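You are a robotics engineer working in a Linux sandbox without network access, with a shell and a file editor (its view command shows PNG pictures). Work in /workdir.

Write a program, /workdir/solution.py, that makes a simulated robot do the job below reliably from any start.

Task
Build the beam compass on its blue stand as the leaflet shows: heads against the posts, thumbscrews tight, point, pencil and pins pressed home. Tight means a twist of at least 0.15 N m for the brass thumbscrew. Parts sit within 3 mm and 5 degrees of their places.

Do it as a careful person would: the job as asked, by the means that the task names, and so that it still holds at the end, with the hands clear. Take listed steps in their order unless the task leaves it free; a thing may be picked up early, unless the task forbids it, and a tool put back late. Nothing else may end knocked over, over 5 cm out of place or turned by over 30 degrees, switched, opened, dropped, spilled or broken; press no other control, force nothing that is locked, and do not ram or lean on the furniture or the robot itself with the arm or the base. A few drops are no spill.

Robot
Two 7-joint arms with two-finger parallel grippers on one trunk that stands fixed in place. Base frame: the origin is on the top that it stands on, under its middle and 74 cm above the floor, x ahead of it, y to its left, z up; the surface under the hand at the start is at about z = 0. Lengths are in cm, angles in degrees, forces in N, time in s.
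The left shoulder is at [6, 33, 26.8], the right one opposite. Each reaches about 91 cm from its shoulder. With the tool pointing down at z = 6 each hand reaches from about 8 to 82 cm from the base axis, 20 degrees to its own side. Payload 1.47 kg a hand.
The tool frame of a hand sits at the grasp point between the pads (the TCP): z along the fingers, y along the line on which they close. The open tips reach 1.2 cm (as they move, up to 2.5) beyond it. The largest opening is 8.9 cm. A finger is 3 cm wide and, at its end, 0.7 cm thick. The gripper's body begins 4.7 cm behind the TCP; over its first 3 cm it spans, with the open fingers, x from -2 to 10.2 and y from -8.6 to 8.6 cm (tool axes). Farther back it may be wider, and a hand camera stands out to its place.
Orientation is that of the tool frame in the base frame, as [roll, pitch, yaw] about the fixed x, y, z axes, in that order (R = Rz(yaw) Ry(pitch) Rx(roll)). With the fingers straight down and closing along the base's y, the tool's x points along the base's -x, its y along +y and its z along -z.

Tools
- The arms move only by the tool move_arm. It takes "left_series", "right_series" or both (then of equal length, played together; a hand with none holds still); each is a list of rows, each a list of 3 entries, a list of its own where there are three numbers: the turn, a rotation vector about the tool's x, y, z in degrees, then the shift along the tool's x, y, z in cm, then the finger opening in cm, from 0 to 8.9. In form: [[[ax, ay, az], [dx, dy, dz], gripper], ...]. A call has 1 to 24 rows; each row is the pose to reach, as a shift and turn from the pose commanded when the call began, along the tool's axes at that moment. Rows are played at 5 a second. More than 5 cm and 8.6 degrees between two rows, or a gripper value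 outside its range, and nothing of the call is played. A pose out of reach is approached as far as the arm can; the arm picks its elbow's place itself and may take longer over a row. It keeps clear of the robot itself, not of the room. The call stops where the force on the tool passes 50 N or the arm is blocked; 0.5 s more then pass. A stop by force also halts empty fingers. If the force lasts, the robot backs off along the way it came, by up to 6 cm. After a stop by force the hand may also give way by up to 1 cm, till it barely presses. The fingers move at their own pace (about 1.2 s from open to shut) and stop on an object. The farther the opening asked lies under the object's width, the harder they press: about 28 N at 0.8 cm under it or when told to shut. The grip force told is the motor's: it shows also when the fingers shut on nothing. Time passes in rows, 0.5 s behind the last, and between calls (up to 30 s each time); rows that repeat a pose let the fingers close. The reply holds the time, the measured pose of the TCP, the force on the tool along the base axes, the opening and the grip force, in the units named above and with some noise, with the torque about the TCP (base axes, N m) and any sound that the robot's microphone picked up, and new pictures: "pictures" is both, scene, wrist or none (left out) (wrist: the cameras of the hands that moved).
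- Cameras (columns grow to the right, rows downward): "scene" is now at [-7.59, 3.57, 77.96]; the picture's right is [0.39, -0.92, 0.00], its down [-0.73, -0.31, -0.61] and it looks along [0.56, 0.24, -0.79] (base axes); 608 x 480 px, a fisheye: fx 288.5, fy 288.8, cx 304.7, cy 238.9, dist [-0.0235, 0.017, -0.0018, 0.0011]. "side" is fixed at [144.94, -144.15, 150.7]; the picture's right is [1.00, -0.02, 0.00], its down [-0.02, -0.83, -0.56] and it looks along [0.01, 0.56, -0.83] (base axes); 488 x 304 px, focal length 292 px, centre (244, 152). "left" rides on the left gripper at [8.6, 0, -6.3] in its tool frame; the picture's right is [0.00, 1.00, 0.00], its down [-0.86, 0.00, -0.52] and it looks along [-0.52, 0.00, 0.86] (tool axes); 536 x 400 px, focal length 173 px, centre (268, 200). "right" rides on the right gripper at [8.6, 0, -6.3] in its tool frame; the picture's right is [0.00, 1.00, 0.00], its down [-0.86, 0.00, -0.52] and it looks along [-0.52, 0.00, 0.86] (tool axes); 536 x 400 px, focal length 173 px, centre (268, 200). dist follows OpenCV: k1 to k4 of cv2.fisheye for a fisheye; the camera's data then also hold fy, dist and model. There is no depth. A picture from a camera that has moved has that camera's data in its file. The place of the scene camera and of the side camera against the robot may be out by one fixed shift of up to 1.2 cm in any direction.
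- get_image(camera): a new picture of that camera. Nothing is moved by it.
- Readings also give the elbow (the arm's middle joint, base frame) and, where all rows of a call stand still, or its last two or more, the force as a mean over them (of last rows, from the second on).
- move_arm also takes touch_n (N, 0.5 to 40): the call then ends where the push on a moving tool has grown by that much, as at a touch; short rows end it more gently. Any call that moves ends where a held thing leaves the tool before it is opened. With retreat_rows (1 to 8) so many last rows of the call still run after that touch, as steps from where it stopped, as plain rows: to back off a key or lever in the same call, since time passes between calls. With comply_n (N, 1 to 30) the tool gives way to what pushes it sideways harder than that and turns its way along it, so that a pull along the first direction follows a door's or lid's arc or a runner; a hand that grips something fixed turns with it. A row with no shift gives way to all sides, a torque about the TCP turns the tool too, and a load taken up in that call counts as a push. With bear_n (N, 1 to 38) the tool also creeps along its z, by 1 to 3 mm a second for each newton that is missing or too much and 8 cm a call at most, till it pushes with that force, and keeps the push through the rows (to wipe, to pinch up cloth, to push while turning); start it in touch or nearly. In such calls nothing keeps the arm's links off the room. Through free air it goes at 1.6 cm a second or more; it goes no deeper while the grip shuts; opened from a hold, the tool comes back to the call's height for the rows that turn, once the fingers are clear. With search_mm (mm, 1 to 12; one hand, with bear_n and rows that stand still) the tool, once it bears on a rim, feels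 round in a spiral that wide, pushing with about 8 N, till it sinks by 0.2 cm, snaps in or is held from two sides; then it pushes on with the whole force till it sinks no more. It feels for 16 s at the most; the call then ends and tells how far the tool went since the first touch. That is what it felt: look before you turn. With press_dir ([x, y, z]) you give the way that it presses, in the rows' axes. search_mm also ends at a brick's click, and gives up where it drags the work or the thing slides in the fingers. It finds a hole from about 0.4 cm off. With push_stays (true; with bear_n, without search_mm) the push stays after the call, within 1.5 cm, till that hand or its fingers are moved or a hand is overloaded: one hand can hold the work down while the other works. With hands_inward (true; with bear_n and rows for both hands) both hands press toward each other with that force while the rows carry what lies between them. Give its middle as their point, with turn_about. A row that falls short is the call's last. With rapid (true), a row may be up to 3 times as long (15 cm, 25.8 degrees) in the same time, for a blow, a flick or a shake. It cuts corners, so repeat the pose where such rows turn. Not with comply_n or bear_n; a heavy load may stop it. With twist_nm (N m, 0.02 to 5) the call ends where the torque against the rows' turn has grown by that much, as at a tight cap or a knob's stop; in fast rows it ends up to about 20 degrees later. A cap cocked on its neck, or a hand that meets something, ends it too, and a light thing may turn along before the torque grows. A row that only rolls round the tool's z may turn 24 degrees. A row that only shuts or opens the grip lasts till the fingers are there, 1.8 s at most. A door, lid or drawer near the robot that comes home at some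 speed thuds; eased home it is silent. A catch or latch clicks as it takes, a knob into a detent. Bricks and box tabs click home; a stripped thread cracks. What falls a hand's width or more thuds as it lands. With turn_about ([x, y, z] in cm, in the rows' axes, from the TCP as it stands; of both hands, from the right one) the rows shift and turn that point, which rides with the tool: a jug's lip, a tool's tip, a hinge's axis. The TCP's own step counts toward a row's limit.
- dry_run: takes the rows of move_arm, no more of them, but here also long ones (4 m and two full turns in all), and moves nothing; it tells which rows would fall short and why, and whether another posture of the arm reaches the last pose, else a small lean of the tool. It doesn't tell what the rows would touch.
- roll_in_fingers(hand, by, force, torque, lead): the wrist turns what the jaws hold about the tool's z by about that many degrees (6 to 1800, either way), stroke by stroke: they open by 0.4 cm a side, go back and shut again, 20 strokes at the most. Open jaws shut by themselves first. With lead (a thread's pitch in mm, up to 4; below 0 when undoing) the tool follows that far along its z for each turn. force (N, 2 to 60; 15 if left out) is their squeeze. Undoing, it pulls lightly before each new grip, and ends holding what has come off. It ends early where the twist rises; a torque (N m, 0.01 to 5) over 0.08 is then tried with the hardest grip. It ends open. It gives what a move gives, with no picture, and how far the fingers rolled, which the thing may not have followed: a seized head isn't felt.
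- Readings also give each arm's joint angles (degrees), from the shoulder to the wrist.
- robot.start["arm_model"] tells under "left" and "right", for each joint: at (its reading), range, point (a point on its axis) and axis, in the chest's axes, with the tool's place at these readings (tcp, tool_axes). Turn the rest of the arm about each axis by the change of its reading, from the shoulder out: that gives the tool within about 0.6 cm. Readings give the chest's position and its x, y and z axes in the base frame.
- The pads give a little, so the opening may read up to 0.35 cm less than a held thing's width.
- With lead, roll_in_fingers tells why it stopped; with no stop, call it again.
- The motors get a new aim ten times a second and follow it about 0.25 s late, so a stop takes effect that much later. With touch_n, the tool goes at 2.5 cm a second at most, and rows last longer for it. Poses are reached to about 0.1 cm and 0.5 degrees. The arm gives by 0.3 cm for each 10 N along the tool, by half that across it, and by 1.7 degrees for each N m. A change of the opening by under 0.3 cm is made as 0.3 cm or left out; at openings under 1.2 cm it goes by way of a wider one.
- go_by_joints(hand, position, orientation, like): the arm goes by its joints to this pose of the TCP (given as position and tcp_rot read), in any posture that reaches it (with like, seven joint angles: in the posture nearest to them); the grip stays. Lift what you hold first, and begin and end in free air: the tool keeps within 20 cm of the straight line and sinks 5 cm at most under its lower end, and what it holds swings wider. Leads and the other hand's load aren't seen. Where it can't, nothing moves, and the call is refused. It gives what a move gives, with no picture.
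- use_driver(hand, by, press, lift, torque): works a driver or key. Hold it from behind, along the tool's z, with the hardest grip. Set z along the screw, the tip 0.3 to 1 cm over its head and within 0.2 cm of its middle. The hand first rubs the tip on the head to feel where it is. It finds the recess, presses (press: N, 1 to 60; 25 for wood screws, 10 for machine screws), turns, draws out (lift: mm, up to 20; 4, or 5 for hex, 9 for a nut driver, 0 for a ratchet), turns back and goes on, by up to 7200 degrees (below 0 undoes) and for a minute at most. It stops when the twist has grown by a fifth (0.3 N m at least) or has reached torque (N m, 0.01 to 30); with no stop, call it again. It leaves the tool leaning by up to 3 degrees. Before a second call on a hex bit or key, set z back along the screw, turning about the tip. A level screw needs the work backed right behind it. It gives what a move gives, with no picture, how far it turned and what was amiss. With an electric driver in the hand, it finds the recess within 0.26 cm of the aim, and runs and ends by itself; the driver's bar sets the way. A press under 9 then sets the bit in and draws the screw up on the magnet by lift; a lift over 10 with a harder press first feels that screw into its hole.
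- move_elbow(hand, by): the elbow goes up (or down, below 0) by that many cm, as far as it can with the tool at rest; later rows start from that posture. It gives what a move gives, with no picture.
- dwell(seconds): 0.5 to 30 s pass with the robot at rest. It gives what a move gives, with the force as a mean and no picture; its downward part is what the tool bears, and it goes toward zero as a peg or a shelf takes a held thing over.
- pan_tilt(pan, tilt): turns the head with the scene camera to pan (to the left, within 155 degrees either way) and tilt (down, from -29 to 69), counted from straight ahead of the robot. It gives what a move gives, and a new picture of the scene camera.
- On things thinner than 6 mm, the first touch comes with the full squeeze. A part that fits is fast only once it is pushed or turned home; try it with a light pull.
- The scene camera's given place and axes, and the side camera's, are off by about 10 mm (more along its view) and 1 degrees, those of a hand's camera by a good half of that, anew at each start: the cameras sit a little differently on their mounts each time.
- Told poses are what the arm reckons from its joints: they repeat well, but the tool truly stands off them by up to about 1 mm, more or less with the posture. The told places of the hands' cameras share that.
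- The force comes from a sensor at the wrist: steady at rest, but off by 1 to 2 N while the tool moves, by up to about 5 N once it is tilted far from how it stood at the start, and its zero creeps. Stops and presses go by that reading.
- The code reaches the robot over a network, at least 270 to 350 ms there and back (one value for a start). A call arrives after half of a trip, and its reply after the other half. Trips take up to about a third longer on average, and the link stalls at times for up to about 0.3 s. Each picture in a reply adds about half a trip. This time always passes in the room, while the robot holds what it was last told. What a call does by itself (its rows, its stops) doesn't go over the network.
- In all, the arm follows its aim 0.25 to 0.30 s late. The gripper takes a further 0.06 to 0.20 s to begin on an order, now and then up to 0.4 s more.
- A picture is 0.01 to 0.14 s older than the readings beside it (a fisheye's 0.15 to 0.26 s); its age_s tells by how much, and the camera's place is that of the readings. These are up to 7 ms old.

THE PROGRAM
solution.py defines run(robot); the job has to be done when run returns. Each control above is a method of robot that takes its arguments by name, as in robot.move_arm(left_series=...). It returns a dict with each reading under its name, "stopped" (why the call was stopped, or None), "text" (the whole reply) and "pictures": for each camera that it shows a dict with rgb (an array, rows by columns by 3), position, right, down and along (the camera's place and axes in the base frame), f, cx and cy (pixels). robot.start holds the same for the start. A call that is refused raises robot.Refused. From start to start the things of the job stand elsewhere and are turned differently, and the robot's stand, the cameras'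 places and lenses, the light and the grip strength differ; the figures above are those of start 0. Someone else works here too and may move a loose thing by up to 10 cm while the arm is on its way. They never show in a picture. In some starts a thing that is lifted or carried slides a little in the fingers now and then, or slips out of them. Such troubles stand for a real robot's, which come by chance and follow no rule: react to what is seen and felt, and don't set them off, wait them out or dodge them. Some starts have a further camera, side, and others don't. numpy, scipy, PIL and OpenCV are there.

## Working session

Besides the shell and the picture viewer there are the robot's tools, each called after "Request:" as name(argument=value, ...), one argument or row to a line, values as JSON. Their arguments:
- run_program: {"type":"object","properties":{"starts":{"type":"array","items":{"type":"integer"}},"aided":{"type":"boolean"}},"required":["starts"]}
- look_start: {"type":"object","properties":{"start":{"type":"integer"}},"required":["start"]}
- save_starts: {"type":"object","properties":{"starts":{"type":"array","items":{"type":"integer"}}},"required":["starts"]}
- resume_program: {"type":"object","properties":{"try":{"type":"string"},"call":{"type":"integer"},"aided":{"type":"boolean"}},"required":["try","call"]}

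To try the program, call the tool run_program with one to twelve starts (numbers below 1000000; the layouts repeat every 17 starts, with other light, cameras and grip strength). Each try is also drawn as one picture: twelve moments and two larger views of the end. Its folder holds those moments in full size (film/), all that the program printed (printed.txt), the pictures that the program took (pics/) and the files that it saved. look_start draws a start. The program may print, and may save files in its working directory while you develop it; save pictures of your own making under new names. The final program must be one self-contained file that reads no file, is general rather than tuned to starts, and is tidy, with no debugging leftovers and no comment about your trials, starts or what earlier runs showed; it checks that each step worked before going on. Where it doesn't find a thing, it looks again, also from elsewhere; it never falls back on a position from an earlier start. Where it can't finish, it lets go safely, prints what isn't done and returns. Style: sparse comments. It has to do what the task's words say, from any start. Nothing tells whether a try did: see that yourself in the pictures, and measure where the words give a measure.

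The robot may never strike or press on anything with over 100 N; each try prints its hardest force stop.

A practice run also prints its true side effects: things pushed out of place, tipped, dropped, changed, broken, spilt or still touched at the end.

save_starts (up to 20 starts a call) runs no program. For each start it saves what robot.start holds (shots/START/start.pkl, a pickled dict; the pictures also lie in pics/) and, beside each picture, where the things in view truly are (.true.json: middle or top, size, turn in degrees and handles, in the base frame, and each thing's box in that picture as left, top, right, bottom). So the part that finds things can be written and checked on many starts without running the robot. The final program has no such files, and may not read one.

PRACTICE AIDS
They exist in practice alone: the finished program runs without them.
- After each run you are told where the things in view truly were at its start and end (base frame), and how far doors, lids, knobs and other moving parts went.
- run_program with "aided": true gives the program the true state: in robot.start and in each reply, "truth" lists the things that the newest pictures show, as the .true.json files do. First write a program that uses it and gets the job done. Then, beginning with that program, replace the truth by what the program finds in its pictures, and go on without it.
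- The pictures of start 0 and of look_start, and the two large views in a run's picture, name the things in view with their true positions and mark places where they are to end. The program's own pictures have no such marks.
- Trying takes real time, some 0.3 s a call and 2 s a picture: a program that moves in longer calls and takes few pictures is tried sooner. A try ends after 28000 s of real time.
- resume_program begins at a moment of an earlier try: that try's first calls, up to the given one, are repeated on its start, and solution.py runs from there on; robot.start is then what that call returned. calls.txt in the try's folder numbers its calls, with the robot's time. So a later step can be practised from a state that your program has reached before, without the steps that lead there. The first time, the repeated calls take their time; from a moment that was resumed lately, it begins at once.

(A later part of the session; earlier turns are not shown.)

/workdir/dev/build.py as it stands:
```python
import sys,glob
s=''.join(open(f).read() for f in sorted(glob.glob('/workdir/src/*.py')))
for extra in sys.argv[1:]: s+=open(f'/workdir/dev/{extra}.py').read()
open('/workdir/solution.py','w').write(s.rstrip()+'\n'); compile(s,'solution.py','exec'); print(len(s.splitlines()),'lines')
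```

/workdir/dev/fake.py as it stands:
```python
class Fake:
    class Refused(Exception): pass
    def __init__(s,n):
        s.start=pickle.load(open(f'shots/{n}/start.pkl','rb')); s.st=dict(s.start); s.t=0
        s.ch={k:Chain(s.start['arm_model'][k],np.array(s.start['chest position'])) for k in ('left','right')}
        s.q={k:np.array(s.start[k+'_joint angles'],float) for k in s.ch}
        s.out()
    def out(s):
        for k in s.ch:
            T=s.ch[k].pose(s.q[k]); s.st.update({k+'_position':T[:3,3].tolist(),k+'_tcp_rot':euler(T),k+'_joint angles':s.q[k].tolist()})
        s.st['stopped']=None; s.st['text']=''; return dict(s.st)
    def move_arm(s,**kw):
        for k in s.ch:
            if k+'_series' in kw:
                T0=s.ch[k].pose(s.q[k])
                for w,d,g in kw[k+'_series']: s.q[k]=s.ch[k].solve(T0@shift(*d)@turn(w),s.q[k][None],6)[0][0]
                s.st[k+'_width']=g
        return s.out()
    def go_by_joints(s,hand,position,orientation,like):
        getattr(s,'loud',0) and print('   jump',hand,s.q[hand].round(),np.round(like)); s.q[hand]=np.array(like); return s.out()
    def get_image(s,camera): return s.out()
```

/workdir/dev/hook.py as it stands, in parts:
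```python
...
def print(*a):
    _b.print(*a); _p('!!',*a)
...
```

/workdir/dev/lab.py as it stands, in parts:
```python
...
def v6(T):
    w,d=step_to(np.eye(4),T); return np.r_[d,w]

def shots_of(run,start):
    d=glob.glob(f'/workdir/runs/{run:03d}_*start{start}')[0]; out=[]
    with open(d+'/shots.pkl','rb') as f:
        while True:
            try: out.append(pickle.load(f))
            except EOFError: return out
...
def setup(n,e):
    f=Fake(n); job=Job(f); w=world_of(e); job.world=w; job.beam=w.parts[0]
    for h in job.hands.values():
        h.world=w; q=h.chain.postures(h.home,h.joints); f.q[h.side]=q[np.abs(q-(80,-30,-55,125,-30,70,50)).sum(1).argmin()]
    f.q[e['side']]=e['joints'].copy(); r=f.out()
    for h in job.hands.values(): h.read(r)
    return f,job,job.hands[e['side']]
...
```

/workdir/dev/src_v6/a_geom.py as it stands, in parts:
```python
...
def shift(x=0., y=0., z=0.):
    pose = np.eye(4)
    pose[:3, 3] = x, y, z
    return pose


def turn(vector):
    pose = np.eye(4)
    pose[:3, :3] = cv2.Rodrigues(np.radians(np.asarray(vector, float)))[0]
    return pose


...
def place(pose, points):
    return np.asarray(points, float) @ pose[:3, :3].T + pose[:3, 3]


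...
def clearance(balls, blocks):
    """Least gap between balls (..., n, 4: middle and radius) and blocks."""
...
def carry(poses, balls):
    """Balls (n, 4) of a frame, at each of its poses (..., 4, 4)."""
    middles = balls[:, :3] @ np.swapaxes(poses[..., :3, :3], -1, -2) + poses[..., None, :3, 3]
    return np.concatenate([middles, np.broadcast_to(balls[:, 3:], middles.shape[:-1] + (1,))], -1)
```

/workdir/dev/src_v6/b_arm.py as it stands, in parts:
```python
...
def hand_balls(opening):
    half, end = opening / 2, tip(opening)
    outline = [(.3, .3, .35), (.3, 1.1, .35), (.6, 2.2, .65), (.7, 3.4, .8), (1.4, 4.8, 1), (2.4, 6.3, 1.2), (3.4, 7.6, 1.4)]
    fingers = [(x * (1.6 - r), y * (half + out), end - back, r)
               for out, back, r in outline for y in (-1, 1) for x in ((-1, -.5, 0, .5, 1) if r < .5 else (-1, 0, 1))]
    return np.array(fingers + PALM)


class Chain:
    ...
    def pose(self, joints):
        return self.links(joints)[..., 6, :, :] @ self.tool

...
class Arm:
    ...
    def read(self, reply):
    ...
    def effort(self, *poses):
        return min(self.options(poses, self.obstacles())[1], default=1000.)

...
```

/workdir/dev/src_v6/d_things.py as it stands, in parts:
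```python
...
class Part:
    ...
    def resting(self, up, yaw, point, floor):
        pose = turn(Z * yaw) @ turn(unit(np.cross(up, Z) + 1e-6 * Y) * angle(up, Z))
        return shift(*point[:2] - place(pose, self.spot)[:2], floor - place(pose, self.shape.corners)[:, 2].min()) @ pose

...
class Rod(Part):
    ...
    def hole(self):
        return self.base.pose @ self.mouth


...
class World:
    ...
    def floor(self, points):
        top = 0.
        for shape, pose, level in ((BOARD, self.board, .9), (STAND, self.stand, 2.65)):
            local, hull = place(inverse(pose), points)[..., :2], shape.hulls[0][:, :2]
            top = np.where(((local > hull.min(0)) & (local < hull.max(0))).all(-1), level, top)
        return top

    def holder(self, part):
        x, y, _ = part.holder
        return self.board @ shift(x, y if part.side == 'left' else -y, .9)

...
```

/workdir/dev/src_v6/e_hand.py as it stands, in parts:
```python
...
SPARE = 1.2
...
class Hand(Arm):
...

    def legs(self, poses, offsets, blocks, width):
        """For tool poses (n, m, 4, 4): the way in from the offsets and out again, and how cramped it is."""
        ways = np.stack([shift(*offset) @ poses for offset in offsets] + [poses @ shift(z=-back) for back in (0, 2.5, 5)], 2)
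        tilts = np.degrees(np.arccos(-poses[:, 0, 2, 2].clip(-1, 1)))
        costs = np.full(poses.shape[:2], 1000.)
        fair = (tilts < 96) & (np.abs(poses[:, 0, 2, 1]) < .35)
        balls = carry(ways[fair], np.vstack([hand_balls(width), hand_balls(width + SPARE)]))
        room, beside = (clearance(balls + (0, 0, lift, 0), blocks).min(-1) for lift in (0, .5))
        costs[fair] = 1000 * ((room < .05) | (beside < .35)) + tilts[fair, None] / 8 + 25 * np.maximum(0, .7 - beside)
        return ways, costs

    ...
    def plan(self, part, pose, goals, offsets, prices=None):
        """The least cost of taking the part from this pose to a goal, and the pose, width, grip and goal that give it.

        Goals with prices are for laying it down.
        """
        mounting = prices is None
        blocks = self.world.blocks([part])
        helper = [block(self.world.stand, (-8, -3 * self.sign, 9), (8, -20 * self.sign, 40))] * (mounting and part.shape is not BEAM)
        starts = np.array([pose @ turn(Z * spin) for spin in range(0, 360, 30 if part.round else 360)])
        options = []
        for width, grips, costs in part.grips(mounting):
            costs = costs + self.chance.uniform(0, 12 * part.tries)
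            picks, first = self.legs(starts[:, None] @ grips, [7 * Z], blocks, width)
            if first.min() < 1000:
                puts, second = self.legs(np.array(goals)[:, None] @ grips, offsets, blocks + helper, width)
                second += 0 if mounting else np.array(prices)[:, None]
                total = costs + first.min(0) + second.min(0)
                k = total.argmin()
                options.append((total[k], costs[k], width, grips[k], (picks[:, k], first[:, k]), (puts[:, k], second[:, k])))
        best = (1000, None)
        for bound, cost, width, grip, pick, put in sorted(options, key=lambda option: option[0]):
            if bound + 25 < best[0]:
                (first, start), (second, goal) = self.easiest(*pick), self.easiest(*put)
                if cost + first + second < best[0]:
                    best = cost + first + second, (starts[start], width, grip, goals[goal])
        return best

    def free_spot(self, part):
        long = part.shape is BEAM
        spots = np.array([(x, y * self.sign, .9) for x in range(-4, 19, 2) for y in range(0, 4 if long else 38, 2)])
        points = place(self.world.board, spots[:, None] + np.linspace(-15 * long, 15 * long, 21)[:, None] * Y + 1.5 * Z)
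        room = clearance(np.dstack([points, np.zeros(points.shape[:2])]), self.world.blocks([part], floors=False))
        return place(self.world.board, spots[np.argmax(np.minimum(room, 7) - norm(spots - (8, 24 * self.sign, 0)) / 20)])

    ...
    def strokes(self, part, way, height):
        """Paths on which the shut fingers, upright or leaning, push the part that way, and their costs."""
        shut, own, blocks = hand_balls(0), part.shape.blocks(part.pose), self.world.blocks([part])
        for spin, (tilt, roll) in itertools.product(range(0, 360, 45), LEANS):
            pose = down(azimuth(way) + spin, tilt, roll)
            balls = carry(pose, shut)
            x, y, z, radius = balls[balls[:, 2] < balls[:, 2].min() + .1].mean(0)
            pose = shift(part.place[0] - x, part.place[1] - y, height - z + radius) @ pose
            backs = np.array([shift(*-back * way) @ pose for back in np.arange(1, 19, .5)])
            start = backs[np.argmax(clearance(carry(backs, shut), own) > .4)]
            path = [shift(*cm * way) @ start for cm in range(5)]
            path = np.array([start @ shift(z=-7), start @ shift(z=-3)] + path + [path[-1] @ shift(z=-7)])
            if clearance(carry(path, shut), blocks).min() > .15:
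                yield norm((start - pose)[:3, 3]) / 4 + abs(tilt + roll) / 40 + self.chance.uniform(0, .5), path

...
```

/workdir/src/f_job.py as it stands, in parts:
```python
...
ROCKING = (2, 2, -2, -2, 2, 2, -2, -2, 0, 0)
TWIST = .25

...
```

Request:
run_program(
  starts=[1003,1007,1010],
  aided=true,
)

```text
start 1003: the program crashed; ended at 1580 s after 712 calls; force stops 0; side effects: none; picture: runs/063_start1003/film.png
truly, at the start (base frame, cm): compass beam middle [53.7, 2.5, 1.8], turned 69.0 degrees; dark sliding head middle [32.8, -14.5, 2.7], turned 43.0 degrees; red sliding head middle [30.1, 21.2, 2.7], turned 16.0 degrees; brass thumbscrew middle [33.1, -23.3, 1.7], turned -160.0 degrees; steel centre point middle [48.5, -17.9, 4.9], turned 90.0 degrees; black stop pin middle [48.1, -29.3, 1.5], turned 120.0 degrees; brass thumbscrew middle [38.5, 36.0, 3.0], turned 90.0 degrees; blue pencil stub middle [48.6, 28.0, 4.9], turned 90.0 degrees; black stop pin middle [43.8, 33.2, 1.5], turned 105.0 degrees; compass stand middle [39.5, 5.0, 4.6], turned 90.0 degrees; compass board middle [44.5, 5.0, 2.2], turned 90.0 degrees; compass leaflet middle [15.7, 2.4, 13.3], turned 89.0 degrees
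truly, at the end (base frame, cm): compass beam middle [39.1, 4.9, 7.6], turned -90.0 degrees; dark sliding head middle [40.2, -5.6, 7.7], turned 88.0 degrees; red sliding head middle [40.4, 15.4, 7.7], turned 88.0 degrees; brass thumbscrew middle [39.0, -5.5, 10.6], turned 130.0 degrees; steel centre point middle [41.8, -5.6, 7.3], turned 152.0 degrees; black stop pin middle [39.0, -9.8, 8.8], turned -75.0 degrees; brass thumbscrew middle [39.2, 15.4, 10.6], turned -90.0 degrees; blue pencil stub middle [42.0, 15.4, 7.3], turned 25.0 degrees; black stop pin middle [39.2, 19.7, 8.7], turned 108.0 degrees; compass stand middle [39.6, 5.0, 4.6], turned 90.0 degrees; compass board middle [44.5, 5.0, 2.2], turned 90.0 degrees
STANDING right ['0.23', '0.23', '0.23', '0.25'] 136.0 131.0
STANDING left ['0.19', '0.18', '0.17', '0.18'] -88.0 -90.0
Traceback (most recent call last):
  File "solution.py", line 1576, in run
    job.withdraw()
    ~~~~~~~~~~~~^^
  File "solution.py", line 1711, in _withdraw2
    raise RuntimeError('experiment over')
RuntimeError: experiment over

start 1007: the program crashed; ended at 1645 s after 732 calls; force stops 0; side effects: none; picture: runs/063_start1007/film.png
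truly, at the start (base frame, cm): compass beam middle [51.9, 0.2, 2.3], turned 82.0 degrees; dark sliding head middle [39.4, -16.2, 2.7], turned -160.0 degrees; red sliding head middle [32.4, 28.2, 2.7], turned -159.0 degrees; brass thumbscrew middle [35.4, -30.5, 1.7], turned -57.0 degrees; steel centre point middle [48.5, -18.0, 4.9], turned 90.0 degrees; black stop pin middle [44.8, -34.5, 1.5], turned -98.0 degrees; brass thumbscrew middle [36.0, 37.3, 1.7], turned -164.0 degrees; blue pencil stub middle [48.6, 28.0, 4.9], turned 90.0 degrees; black stop pin middle [44.4, 42.6, 1.5], turned -120.0 degrees; compass stand middle [39.5, 5.0, 4.6], turned 90.0 degrees; compass board middle [44.5, 5.0, 2.2], turned 90.0 degrees; compass leaflet middle [16.6, 0.3, 13.3], turned 90.0 degrees
truly, at the end (base frame, cm): compass beam middle [39.1, 5.0, 7.6], turned -90.0 degrees; dark sliding head middle [40.3, -5.5, 7.7], turned 88.0 degrees; red sliding head middle [40.4, 15.5, 7.7], turned 88.0 degrees; brass thumbscrew middle [39.1, -5.5, 10.6], turned 167.0 degrees; steel centre point middle [41.8, -5.6, 7.3], turned 149.0 degrees; black stop pin middle [39.0, -9.8, 8.7], turned -72.0 degrees; brass thumbscrew middle [39.2, 15.5, 10.6], turned -77.0 degrees; blue pencil stub middle [41.9, 15.4, 7.3], turned 8.0 degrees; black stop pin middle [39.2, 19.8, 8.7], turned 102.0 degrees; compass stand middle [39.6, 5.0, 4.6], turned 90.0 degrees; compass board middle [44.5, 5.0, 2.2], turned 90.0 degrees
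STANDING right ['0.21', '0.21', '0.21', '0.22'] 173.0 167.0
STANDING left ['0.20', '0.21', '0.23', '0.21'] -70.0 -76.0
Traceback (most recent call last):
  File "solution.py", line 1576, in run
    job.withdraw()
    ~~~~~~~~~~~~^^
  File "solution.py", line 1711, in _withdraw2
    raise RuntimeError('experiment over')
RuntimeError: experiment over

start 1010: the program crashed; ended at 1752 s after 714 calls; force stops 0; side effects: none; picture: runs/063_start1010/film.png
truly, at the start (base frame, cm): compass beam middle [51.7, 0.4, 2.4], turned 69.0 degrees; dark sliding head middle [28.7, -25.3, 2.7], turned 112.0 degrees; red sliding head middle [37.5, 20.1, 2.7], turned -81.0 degrees; brass thumbscrew middle [39.3, -38.0, 1.7], turned -145.0 degrees; steel centre point middle [48.5, -23.0, 4.9], turned 90.0 degrees; black stop pin middle [41.8, -29.2, 1.5], turned 123.0 degrees; brass thumbscrew middle [37.2, 28.5, 1.7], turned 130.0 degrees; blue pencil stub middle [48.6, 23.0, 4.9], turned 90.0 degrees; black stop pin middle [47.2, 29.7, 1.5], turned -94.0 degrees; compass stand middle [39.5, 0.0, 4.6], turned 90.0 degrees; compass leaflet middle [16.2, 1.0, 13.3], turned 88.0 degrees; compass board middle [44.5, 0.0, 2.2], turned 90.0 degrees
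truly, at the end (base frame, cm): compass beam middle [39.1, 0.0, 7.6], turned -90.0 degrees; dark sliding head middle [40.3, -10.5, 7.7], turned 89.0 degrees; red sliding head middle [40.3, 10.5, 7.7], turned 89.0 degrees; brass thumbscrew middle [39.1, -10.5, 10.6], turned 166.0 degrees; steel centre point middle [41.8, -10.5, 7.3], turned 144.0 degrees; black stop pin middle [39.1, -14.8, 8.7], turned -108.0 degrees; brass thumbscrew middle [39.2, 10.5, 10.6], turned 159.0 degrees; blue pencil stub middle [41.9, 10.4, 7.3], turned 29.0 degrees; black stop pin middle [47.2, 29.7, 1.5], turned -94.0 degrees
the left pin: it lies where the fingers do not get at it
the left pin: it lies where the fingers do not get at it
the left pin: it lies where the fingers do not get at it
the left pin: it lies where the fingers do not get at it
the left pin: it lies where the fingers do not get at it
the left pin: it lies where the fingers do not get at it
the left pin: it lies where the fingers do not get at it
STANDING right ['0.20', '0.21', '0.21', '0.22'] 172.0 166.0
STANDING left ['0.20', '0.23', '0.23', '0.21'] 164.0 160.0
Traceback (most recent call last):
  File "solution.py", line 1576, in run
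    job.withdraw()
    ~~~~~~~~~~~~^^
  File "solution.py", line 1711, in _withdraw2
    raise RuntimeError('experiment over')
RuntimeError: experiment over
```

```bash
cd /workdir && python3 dev/build.py && for s in 1003 1007 1010; do echo "== $s"; grep -h "twist_nm.*torque grew" runs/063_start$s/trace.txt | sed 's/ off .* M / M /' | cut -c1-110; grep -h "STANDING\|HEARD" runs/063_start$s/trace.txt | cut -c1-140 | sort | uniq -c; done
```

```text
1577 lines
== 1003
      r tighten {'twist_nm': 0.25} M [0.02, -0.13, -0.07] spin 45 stopped in row 16 (right hand): the torque g
      r tighten {'twist_nm': 0.25} M [0.06, -0.07, -0.05] spin 27 stopped in row 4 (right hand): the torque gr
      l tighten {'twist_nm': 0.25} M [0.02, -0.05, -0.05] spin 47 stopped in row 15 (left hand): the torque gr
      l tighten {'twist_nm': 0.25} M [-0.01, -0.04, -0.05] spin 2 stopped in row 24 (left hand): the torque gr
      4       HEARD snap
      1 !! STANDING left ['0.19', '0.18', '0.17', '0.18'] -88.0 -90.0
      1 !! STANDING right ['0.23', '0.23', '0.23', '0.25'] 136.0 131.0
== 1007
      r tighten {'twist_nm': 0.25} M [-0.07, -0.01, -0.04] spin 33 stopped in row 18 (right hand): the torque 
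      r tighten {'twist_nm': 0.25} M [-0.08, -0.02, -0.03] spin 18 stopped in row 12 (right hand): the torque 
      l tighten {'twist_nm': 0.25} M [-0.01, 0.0, -0.04] spin 29 stopped in row 18 (left hand): the torque gre
      l tighten {'twist_nm': 0.25} M [-0.01, -0.02, -0.04] spin 18 stopped in row 12 (left hand): the torque g
      4       HEARD snap
      1 !! STANDING left ['0.20', '0.21', '0.23', '0.21'] -70.0 -76.0
      1 !! STANDING right ['0.21', '0.21', '0.21', '0.22'] 173.0 167.0
== 1010
      r tighten {'twist_nm': 0.25} M [0.02, 0.02, -0.06] spin 32 stopped in row 18 (right hand): the torque gr
      r tighten {'twist_nm': 0.25} M [-0.01, 0.12, -0.05] spin 17 stopped in row 13 (right hand): the torque g
      l tighten {'twist_nm': 0.25} M [-0.03, 0.08, -0.06] spin 37 stopped in row 17 (left hand): the torque gr
      l tighten {'twist_nm': 0.25} M [-0.06, 0.0, -0.06] spin 6 stopped in row 22 (left hand): the torque grew
      3       HEARD snap
      1 !! STANDING left ['0.20', '0.23', '0.23', '0.21'] 164.0 160.0
      1 !! STANDING right ['0.20', '0.21', '0.21', '0.22'] 172.0 166.0
```

```bash
cd /workdir && wc -l solution.py && awk '/^== step press the left pin/{p=1} p' runs/063_start1010/trace.txt | sed -e "s/array//g; s/  */ /g" | cut -c1-210 | head -60; grep -n "black stop\|stop pin" runs/063_start1010/trace.txt | head -5 | cut -c1-200; cat dev/t_v.py
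```

```text
1577 solution.py
== step press the left pin t=1424 cpu 136 real 2164
 shot 93 l t=1429 press>insert>fetch>find>close_ups>look
 shot 94 l t=1432 press>insert>fetch>find>close_ups>look
 sight 0.62 0.62 0.28 0.22 stop pin [ 48.3 29.69 1.53 -2.78 -90.73 -2.73] m=0.62 [93, 94] err [0.02 0.05 0.02] tilt 90
 plan fetch the left pin 0.1s cost 1000 None
 plan rearrange the left pin 11.9s cost 1000 None
 SHOVE the left pin
!! the left pin: it lies where the fingers do not get at it
 shot 95 l t=1460 survey>look
 shot 96 l t=1463 survey>look
 sight 0.52 0.33 0.28 0.22 stop pin [ 48.32 29.64 1.62 -3.33 -90.15 -3.32] m=0.52 [95, 96] err [0.03 0.02 0.11] tilt 90
 shot 97 l t=1470 press>insert>fetch>find>close_ups>look
 shot 98 l t=1474 press>insert>fetch>find>close_ups>look
 sight 0.61 0.61 0.27 0.24 stop pin [ 48.32 29.67 1.56 -4.22 -90.58 -4.21] m=0.61 [97, 98] err [0.03 0.07 0.04] tilt 90
 plan fetch the left pin 0.1s cost 1000 None
 plan rearrange the left pin 14.0s cost 1000 None
 SHOVE the left pin
!! the left pin: it lies where the fingers do not get at it
 shot 99 l t=1508 survey>look
 shot 100 l t=1512 survey>look
 sight 0.52 0.26 0.18 0.16 stop pin [ 48.38 29.64 1.53 -3.5 -90.14 -3.49] m=0.52 [99, 100] err [0.1 0.03 0.02] tilt 90
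 shot 101 l t=1519 press>insert>fetch>find>close_ups>look
 shot 102 l t=1522 press>insert>fetch>find>close_ups>look
 sight 0.59 0.59 0.30 0.17 stop pin [ 48.36 29.72 1.61 -2.75 -90.85 -2.7 ] m=0.59 [101, 102] err [0.07 0.08 0.1 ] tilt 90
 plan fetch the left pin 0.2s cost 1000 None
 plan rearrange the left pin 10.1s cost 1000 None
 SHOVE the left pin
!! the left pin: it lies where the fingers do not get at it
 shot 103 l t=1551 survey>look
 shot 104 l t=1554 survey>look
 sight 0.52 0.36 0.23 0.14 stop pin [ 48.35 29.66 1.59 -3.42 -90.15 -3.38] m=0.52 [103, 104] err [0.07 0.05 0.08] tilt 90
 shot 105 l t=1561 press>insert>fetch>find>close_ups>look
 shot 106 l t=1564 press>insert>fetch>find>close_ups>look
 sight 0.62 0.62 0.26 0.23 stop pin [ 48.3 29.69 1.53 -3.57 -90.61 -3.56] m=0.62 [105, 106] err [0.01 0.07 0.01] tilt 90
 plan fetch the left pin 0.1s cost 1000 None
 plan rearrange the left pin 9.0s cost 1000 None
 SHOVE the left pin
!! the left pin: it lies where the fingers do not get at it
 shot 107 l t=1588 survey>look
 shot 108 l t=1592 survey>look
 sight 0.52 0.35 0.29 0.18 stop pin [ 48.35 29.64 1.56 -3.62 -90.07 -3.61] m=0.52 [107, 108] err [0.07 0.03 0.06] tilt 90
 shot 109 l t=1598 press>insert>fetch>find>close_ups>look
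 shot 110 l t=1601 press>insert>fetch>find>close_ups>look
 sight 0.61 0.61 0.29 0.17 stop pin [ 48.31 29.69 1.49 -3.41 -90.23 -3.42] m=0.61 [109, 110] err [ 0.02 0.07 -0.02] tilt 90
 plan fetch the left pin 0.1s cost 1000 None
 plan rearrange the left pin 9.0s cost 1000 None
 SHOVE the left pin
!! the left pin: it lies where the fingers do not get at it
 shot 111 l t=1623 survey>look
 shot 112 l t=1626 survey>look
 sight 0.52 0.34 0.26 0.13 stop pin [ 48.29 29.65 1.38 -3.87 -90.21 -3.85] m=0.52 [111, 112] err [ 0.01 0.04 -0.13] tilt 90
 shot 113 l t=1632 press>insert>fetch>find>close_ups>look
 shot 114 l t=1636 press>insert>fetch>find>close_ups>look
 sight 0.62 0.61 0.31 0.23 stop pin [ 48.27 29.67 1.47 -3.31 -90.66 -3.27] m=0.62 [113, 114] err [-0.02 0.05 -0.04] tilt 90
 plan fetch the left pin 0.1s cost 1000 None
 plan rearrange the left pin 9.0s cost 1000 None
 SHOVE the left pin
!! the left pin: it lies where the fingers do not get at it
 shot 115 l t=1660 survey>look
 shot 116 l t=1663 survey>look
18:      sight 0.50 0.30 0.26 0.25 stop pin [ 48.36  29.65   1.55  -3.29 -90.15  -3.29] m=0.50 [0, 1] err [0.07 0.03 0.05] tilt 90
35:      sight 0.64 0.27 0.19 0.18 stop pin [  40.98  -29.91    1.83 -108.67  -31.96 -108.64] m=0.64 [7, 8] err [ 0.09 -0.12  0.33] tilt 90
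364:      sight 0.71 0.71 0.37 0.29 stop pin [  40.96  -29.87    1.64 -108.18  -32.55 -108.36] m=0.71 [84, 85] err [ 0.07 -0.07  0.14] tilt 90
367:      confirm d=[-0.07 -0.07  0.  ] stop pin [  40.89  -29.95    1.48 -107.81  -32.96 -108.08] m=0.48 [86] err [-0.   -0.14 -0.02] tilt 90
371:      confirm d=[-0.   -0.01  0.  ] stop pin [  40.9   -29.97    1.48 -107.16  -33.72 -107.53] m=0.30 [86, 87] err [-0.   -0.15 -0.02] tilt 90
exec(open('dev/lab.py').read())
run,start=int(sys.argv[1]),int(sys.argv[2]); S=shots_of(run,start); ims=[]
for n in map(int,sys.argv[3:]):
    e=S[n]; im=cv2.imdecode(np.frombuffer(e['pic']['rgb'],np.uint8),1)[...,::-1].copy()
    cv2.putText(im,'%d %s'%(n,e['tag'][-40:]),(3,14),0,.45,(255,255,255),1); ims.append(im)
tile(ims,min(3,len(ims)) if len(ims)!=4 else 2)
```

```bash
cd /workdir && python3 dev/t_v.py 63 1010 93 94 && cat > dev/t_pin.py <<'E'
exec(open('dev/lab.py').read())
S=shots_of(63,1010); e=S[98]; f,job,h=setup(7,e); w=job.world; pin=w.parts[-1]
print('board',v6(w.board),'stand',v6(w.stand),'pin',v6(pin.pose),pin.place, 'holder',w.holder(pin)[:3,3])
blocks=w.blocks([pin])
starts=np.array([pin.pose@turn(Z*s) for s in range(0,360,30)])
for width,grips,costs in pin.grips(False):
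    poses=starts[:,None]@grips
    ways=np.stack([shift(z=7)@poses]+[poses@shift(z=-b) for b in (0,2.5,5)],2)
    fair=(poses[:,0,2,2]<.1)&(np.abs(poses[:,0,2,1])<.35)
    if not fair.any(): continue
    balls=carry(ways[fair],np.vstack([hand_balls(width),hand_balls(width+SPARE)]))
    room,beside=(clearance(balls+(0,0,l,0),blocks).min(-1) for l in (0,.5))
    m=np.minimum(room-.05,beside-.35)-(np.array(costs)>=1000)*9; i,k=np.unravel_index(m.argmax(),m.shape)
    if m.max()>-.25: print(width,'margin %.2f room %.2f beside %.2f'%(m.max(),room[i,k],beside[i,k]),'z',poses[fair][i,k][:3,2],'y',poses[fair][i,k][:3,1],'tcp',poses[fair][i,k][:3,3])
points,balls=place(pin.pose,pin.shape.points),carry(pin.pose,pin.shape.balls()); walls=w.blocks([pin],floors=False)
low=max(points[:,2].min(),w.floor(pin.place)); print('low',low)
for yaw in range(0,360,15):
    way=place(turn(Z*yaw),X); moved=balls+np.arange(5)[:,None,None]*np.append(way,0); room=clearance(moved,walls)
    st=list(h.strokes(pin,way,low+.3)); print(yaw,room,len(st),[int(h.effort(*p)) for c,p in st[:4]])
E
time python3 dev/t_pin.py
```

```text
board [38.95 -0.1   0.    0.    0.    0.21] stand [39.11  0.16  0.    0.    0.   -0.31] pin [ 48.32  29.64   1.62  -3.33 -90.15  -3.32] [47.02 29.73  1.61] holder [48.34 30.94  0.9 ]
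1.2 margin -0.24 room -0.18 beside 0.11 z [ 0.5  -0.04 -0.86] y [ 0.07  1.   -0.  ] tcp [46.47 29.77  4.01]
1.2 margin -0.13 room 0.18 beside 0.22 z [ 0. -0. -1.] y [ 0.07  1.   -0.  ] tcp [45.57 29.84  3.86]
1.2 margin -0.13 room 0.17 beside 0.22 z [-0.25  0.02 -0.97] y [ 0.07  1.   -0.  ] tcp [46.19 29.79  4.11]
1.2 margin -0.10 room -0.00 beside 0.25 z [-0.5   0.04 -0.87] y [ 0.07  1.   -0.  ] tcp [46.78 29.75  4.06]
1.2 margin -0.14 room -0.06 beside 0.21 z [-0.7   0.05 -0.71] y [ 0.07  1.   -0.  ] tcp [47.52 29.7   4.09]
1.2 margin -0.10 room -0.00 beside 0.25 z [-0.5   0.04 -0.87] y [-0.07 -1.    0.  ] tcp [46.78 29.75  4.06]
1.2 margin -0.13 room 0.17 beside 0.22 z [-0.25  0.02 -0.97] y [-0.07 -1.    0.  ] tcp [46.19 29.79  4.11]
1.2 margin -0.13 room 0.18 beside 0.22 z [ 0. -0. -1.] y [-0.07 -1.    0.  ] tcp [45.57 29.84  3.86]
1.2 margin -0.24 room -0.18 beside 0.11 z [ 0.5  -0.04 -0.86] y [-0.07 -1.    0.  ] tcp [46.47 29.77  4.01]
1.2 margin -0.17 room -0.01 beside 0.18 z [ 0.71 -0.05 -0.7 ] y [-0.07 -1.    0.  ] tcp [45.86 29.82  3.84]
1.2 margin -0.10 room 0.05 beside 0.25 z [ 0.87 -0.06 -0.5 ] y [-0.07 -1.    0.  ] tcp [45.32 29.86  3.51]
2.2 margin -0.18 room -0.04 beside 0.17 z [-0.03 -0.5  -0.87] y [-1.    0.07 -0.  ] tcp [47.11 29.7   4.06]
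2.2 margin -0.21 room 0.08 beside 0.14 z [-0.02 -0.26 -0.97] y [-1.    0.07 -0.  ] tcp [47.07 29.11  4.11]
2.2 margin -0.18 room -0.04 beside 0.17 z [-0.03 -0.5  -0.87] y [-1.    0.07 -0.  ] tcp [47.11 29.7   4.06]
2.2 margin -0.21 room 0.08 beside 0.14 z [-0.02 -0.26 -0.97] y [-1.    0.07 -0.  ] tcp [47.07 29.11  4.11]
2.2 margin -0.18 room -0.04 beside 0.17 z [-0.03 -0.5  -0.87] y [-1.    0.07 -0.  ] tcp [47.11 29.7   4.06]
2.2 margin -0.21 room 0.08 beside 0.14 z [-0.02 -0.26 -0.97] y [-1.    0.07 -0.  ] tcp [47.07 29.11  4.11]
2.2 margin -0.18 room -0.04 beside 0.17 z [-0.03 -0.5  -0.87] y [-1.    0.07 -0.  ] tcp [47.11 29.7   4.06]
2.2 margin -0.21 room 0.08 beside 0.14 z [-0.02 -0.26 -0.97] y [-1.    0.07 -0.  ] tcp [47.07 29.11  4.11]
2.2 margin -0.18 room -0.04 beside 0.17 z [-0.03 -0.5  -0.87] y [-1.    0.07 -0.  ] tcp [47.11 29.7   4.06]
2.2 margin -0.21 room 0.08 beside 0.14 z [-0.02 -0.26 -0.97] y [-1.    0.07 -0.  ] tcp [47.07 29.11  4.11]
2.2 margin -0.18 room -0.04 beside 0.17 z [-0.03 -0.5  -0.87] y [-1.    0.07 -0.  ] tcp [47.11 29.7   4.06]
2.2 margin -0.21 room 0.08 beside 0.14 z [-0.02 -0.26 -0.97] y [-1.    0.07 -0.  ] tcp [47.07 29.11  4.11]
2.2 margin -0.18 room -0.04 beside 0.17 z [-0.03 -0.5  -0.87] y [-1.    0.07 -0.  ] tcp [47.11 29.7   4.06]
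2.2 margin -0.21 room 0.08 beside 0.14 z [-0.02 -0.26 -0.97] y [-1.    0.07 -0.  ] tcp [47.07 29.11  4.11]
2.2 margin -0.18 room -0.04 beside 0.17 z [-0.03 -0.5  -0.87] y [-1.    0.07 -0.  ] tcp [47.11 29.7   4.06]
2.2 margin -0.21 room 0.08 beside 0.14 z [-0.02 -0.26 -0.97] y [-1.    0.07 -0.  ] tcp [47.07 29.11  4.11]
2.2 margin -0.18 room -0.04 beside 0.17 z [-0.03 -0.5  -0.87] y [-1.    0.07 -0.  ] tcp [47.11 29.7   4.06]
2.2 margin -0.21 room 0.08 beside 0.14 z [-0.02 -0.26 -0.97] y [-1.    0.07 -0.  ] tcp [47.07 29.11  4.11]
2.2 margin -0.18 room -0.04 beside 0.17 z [-0.03 -0.5  -0.87] y [-1.    0.07 -0.  ] tcp [47.11 29.7   4.06]
2.2 margin -0.21 room 0.08 beside 0.14 z [-0.02 -0.26 -0.97] y [-1.    0.07 -0.  ] tcp [47.07 29.11  4.11]
2.2 margin -0.18 room -0.04 beside 0.17 z [-0.03 -0.5  -0.87] y [-1.    0.07 -0.  ] tcp [47.11 29.7   4.06]
2.2 margin -0.21 room 0.08 beside 0.14 z [-0.02 -0.26 -0.97] y [-1.    0.07 -0.  ] tcp [47.07 29.11  4.11]
2.2 margin -0.18 room -0.04 beside 0.17 z [-0.03 -0.5  -0.87] y [-1.    0.07 -0.  ] tcp [47.11 29.7   4.06]
2.2 margin -0.21 room 0.08 beside 0.14 z [-0.02 -0.26 -0.97] y [-1.    0.07 -0.  ] tcp [47.07 29.11  4.11]
low 1.0294444105326086
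0 [-0.16 -0.5  -0.49 -0.32  0.46] 0 []
15 [-0.16 -0.75 -1.01 -0.67  0.29] 2 [6, 5]
30 [-0.16 -1.   -1.06 -0.83 -0.1 ] 2 [6, 6]
45 [-0.16 -0.94 -1.06 -0.77  0.09] 0 []
60 [-0.16 -0.74 -1.06 -0.29  0.58] 0 []
75 [-0.16 -0.64 -0.76  0.01  0.98] 0 []
90 [-0.16 -0.64 -0.53  0.28  1.2 ] 0 []
105 [-0.16 -0.64 -0.59  0.37  1.36] 0 []
120 [-0.16 -0.62 -0.13  0.49  1.43] 2 [6, 6]
135 [-0.16 -0.42  0.29  0.99  1.8 ] 2 [6, 6]
150 [-0.16 -0.26  0.61  1.47  2.34] 0 []
165 [-0.16 -0.1   0.81  1.77  2.56] 0 []
180 [-0.16  0.12  0.94  1.92  2.43] 0 []
195 [-0.16  0.35  1.14  2.08  2.81] 0 []
210 [-0.16  0.56  1.36  2.29  3.26] 0 []
225 [-0.16  0.77  1.58  2.52  3.3 ] 0 []
240 [-0.16  0.78  1.77  2.74  2.32] 0 []
255 [-0.16  0.72  1.69  2.52  1.63] 0 []
270 [-0.16  0.62  1.57  2.18  1.21] 0 []
285 [-0.16  0.51  1.44  2.22  1.25] 0 []
300 [-0.16  0.37  1.24  2.1   1.65] 2 [5, 6]
315 [-0.16  0.21  0.92  1.63  2.32] 2 [5, 5]
330 [-0.16  0.    0.51  1.03  1.73] 0 []
345 [-0.16 -0.24  0.03  0.42  0.99] 0 []
real	0m18.967s
user	0m18.870s
sys	0m0.296s
```

View /workdir/d/o.png

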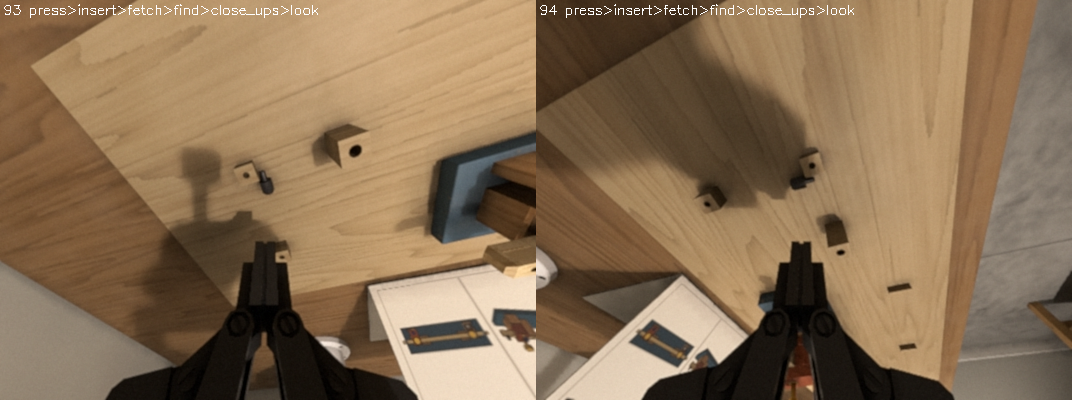

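```bash
cd /workdir && python3 - <<'E'
def sub(p,*pairs):
    s=open(p).read()
    for a,b in pairs:
        assert s.count(a)==1,a
        s=s.replace(a,b)
    open(p,'w').write(s)
sub('src/e_hand.py',
 ("def legs(self, poses, offsets, blocks, width):","def legs(self, poses, offsets, blocks, width, margin=.35):"),
 ("(beside < .35)","(beside < margin)"),
 ("[7 * Z], blocks, width)","[7 * Z], blocks, width, .35 * .6 ** part.tries)"),
 ("blocks).min() > .15:","blocks).min() > .15 * .6 ** part.tries:"))
sub('src/f_job.py',("TWIST = .25","TWIST = .27"))
E
cat > dev/t_pin2.py <<'E'
exec(open('dev/lab.py').read())
S=shots_of(63,1010)
for n,tries in ((95,1),(99,1),(103,2)):
    f,job,h=setup(7,S[n]); w=job.world; pin=w.parts[-1]; pin.tries=tries
    goals=[pin.hole@shift(z=-pin.entry)@turn(Z*s) for s in range(0,360,30)]
    c,r=h.plan(pin,pin.pose,goals,[(pin.entry+5)*Z]); print(n,tries,v6(pin.pose),'direct',c)
    if r is None:
        spot=h.free_spot(pin); rests=[pin.resting(pin.ups[0],y,spot,.9) for y in range(0,360,45)]
        c,r=h.plan(pin,pin.pose,rests,[6*Z],[0]*8); print('   lay',c,None if r is None else (r[0]@r[2])[:3,2:].T)
E
time python3 dev/t_pin2.py; python3 dev/build.py
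```

```text
95 1 [ 48.3   29.69   1.51  -2.78 -90.73  -2.73] direct 1000
   lay 41.58282020500008 [[ 0.01 -0.   -1.  ]
 [45.53 29.86  3.72]]
99 1 [ 48.32  29.67   1.5   -4.22 -90.58  -4.21] direct 1000
   lay 1000 None
103 2 [ 48.36  29.72   1.51  -2.75 -90.85  -2.7 ] direct 1000
   lay 43.91769521896947 [[ 0.02 -0.   -1.  ]
 [45.58 29.88  3.57]]
1577 lines
real	0m35.112s
user	0m34.774s
sys	0m0.520s
```

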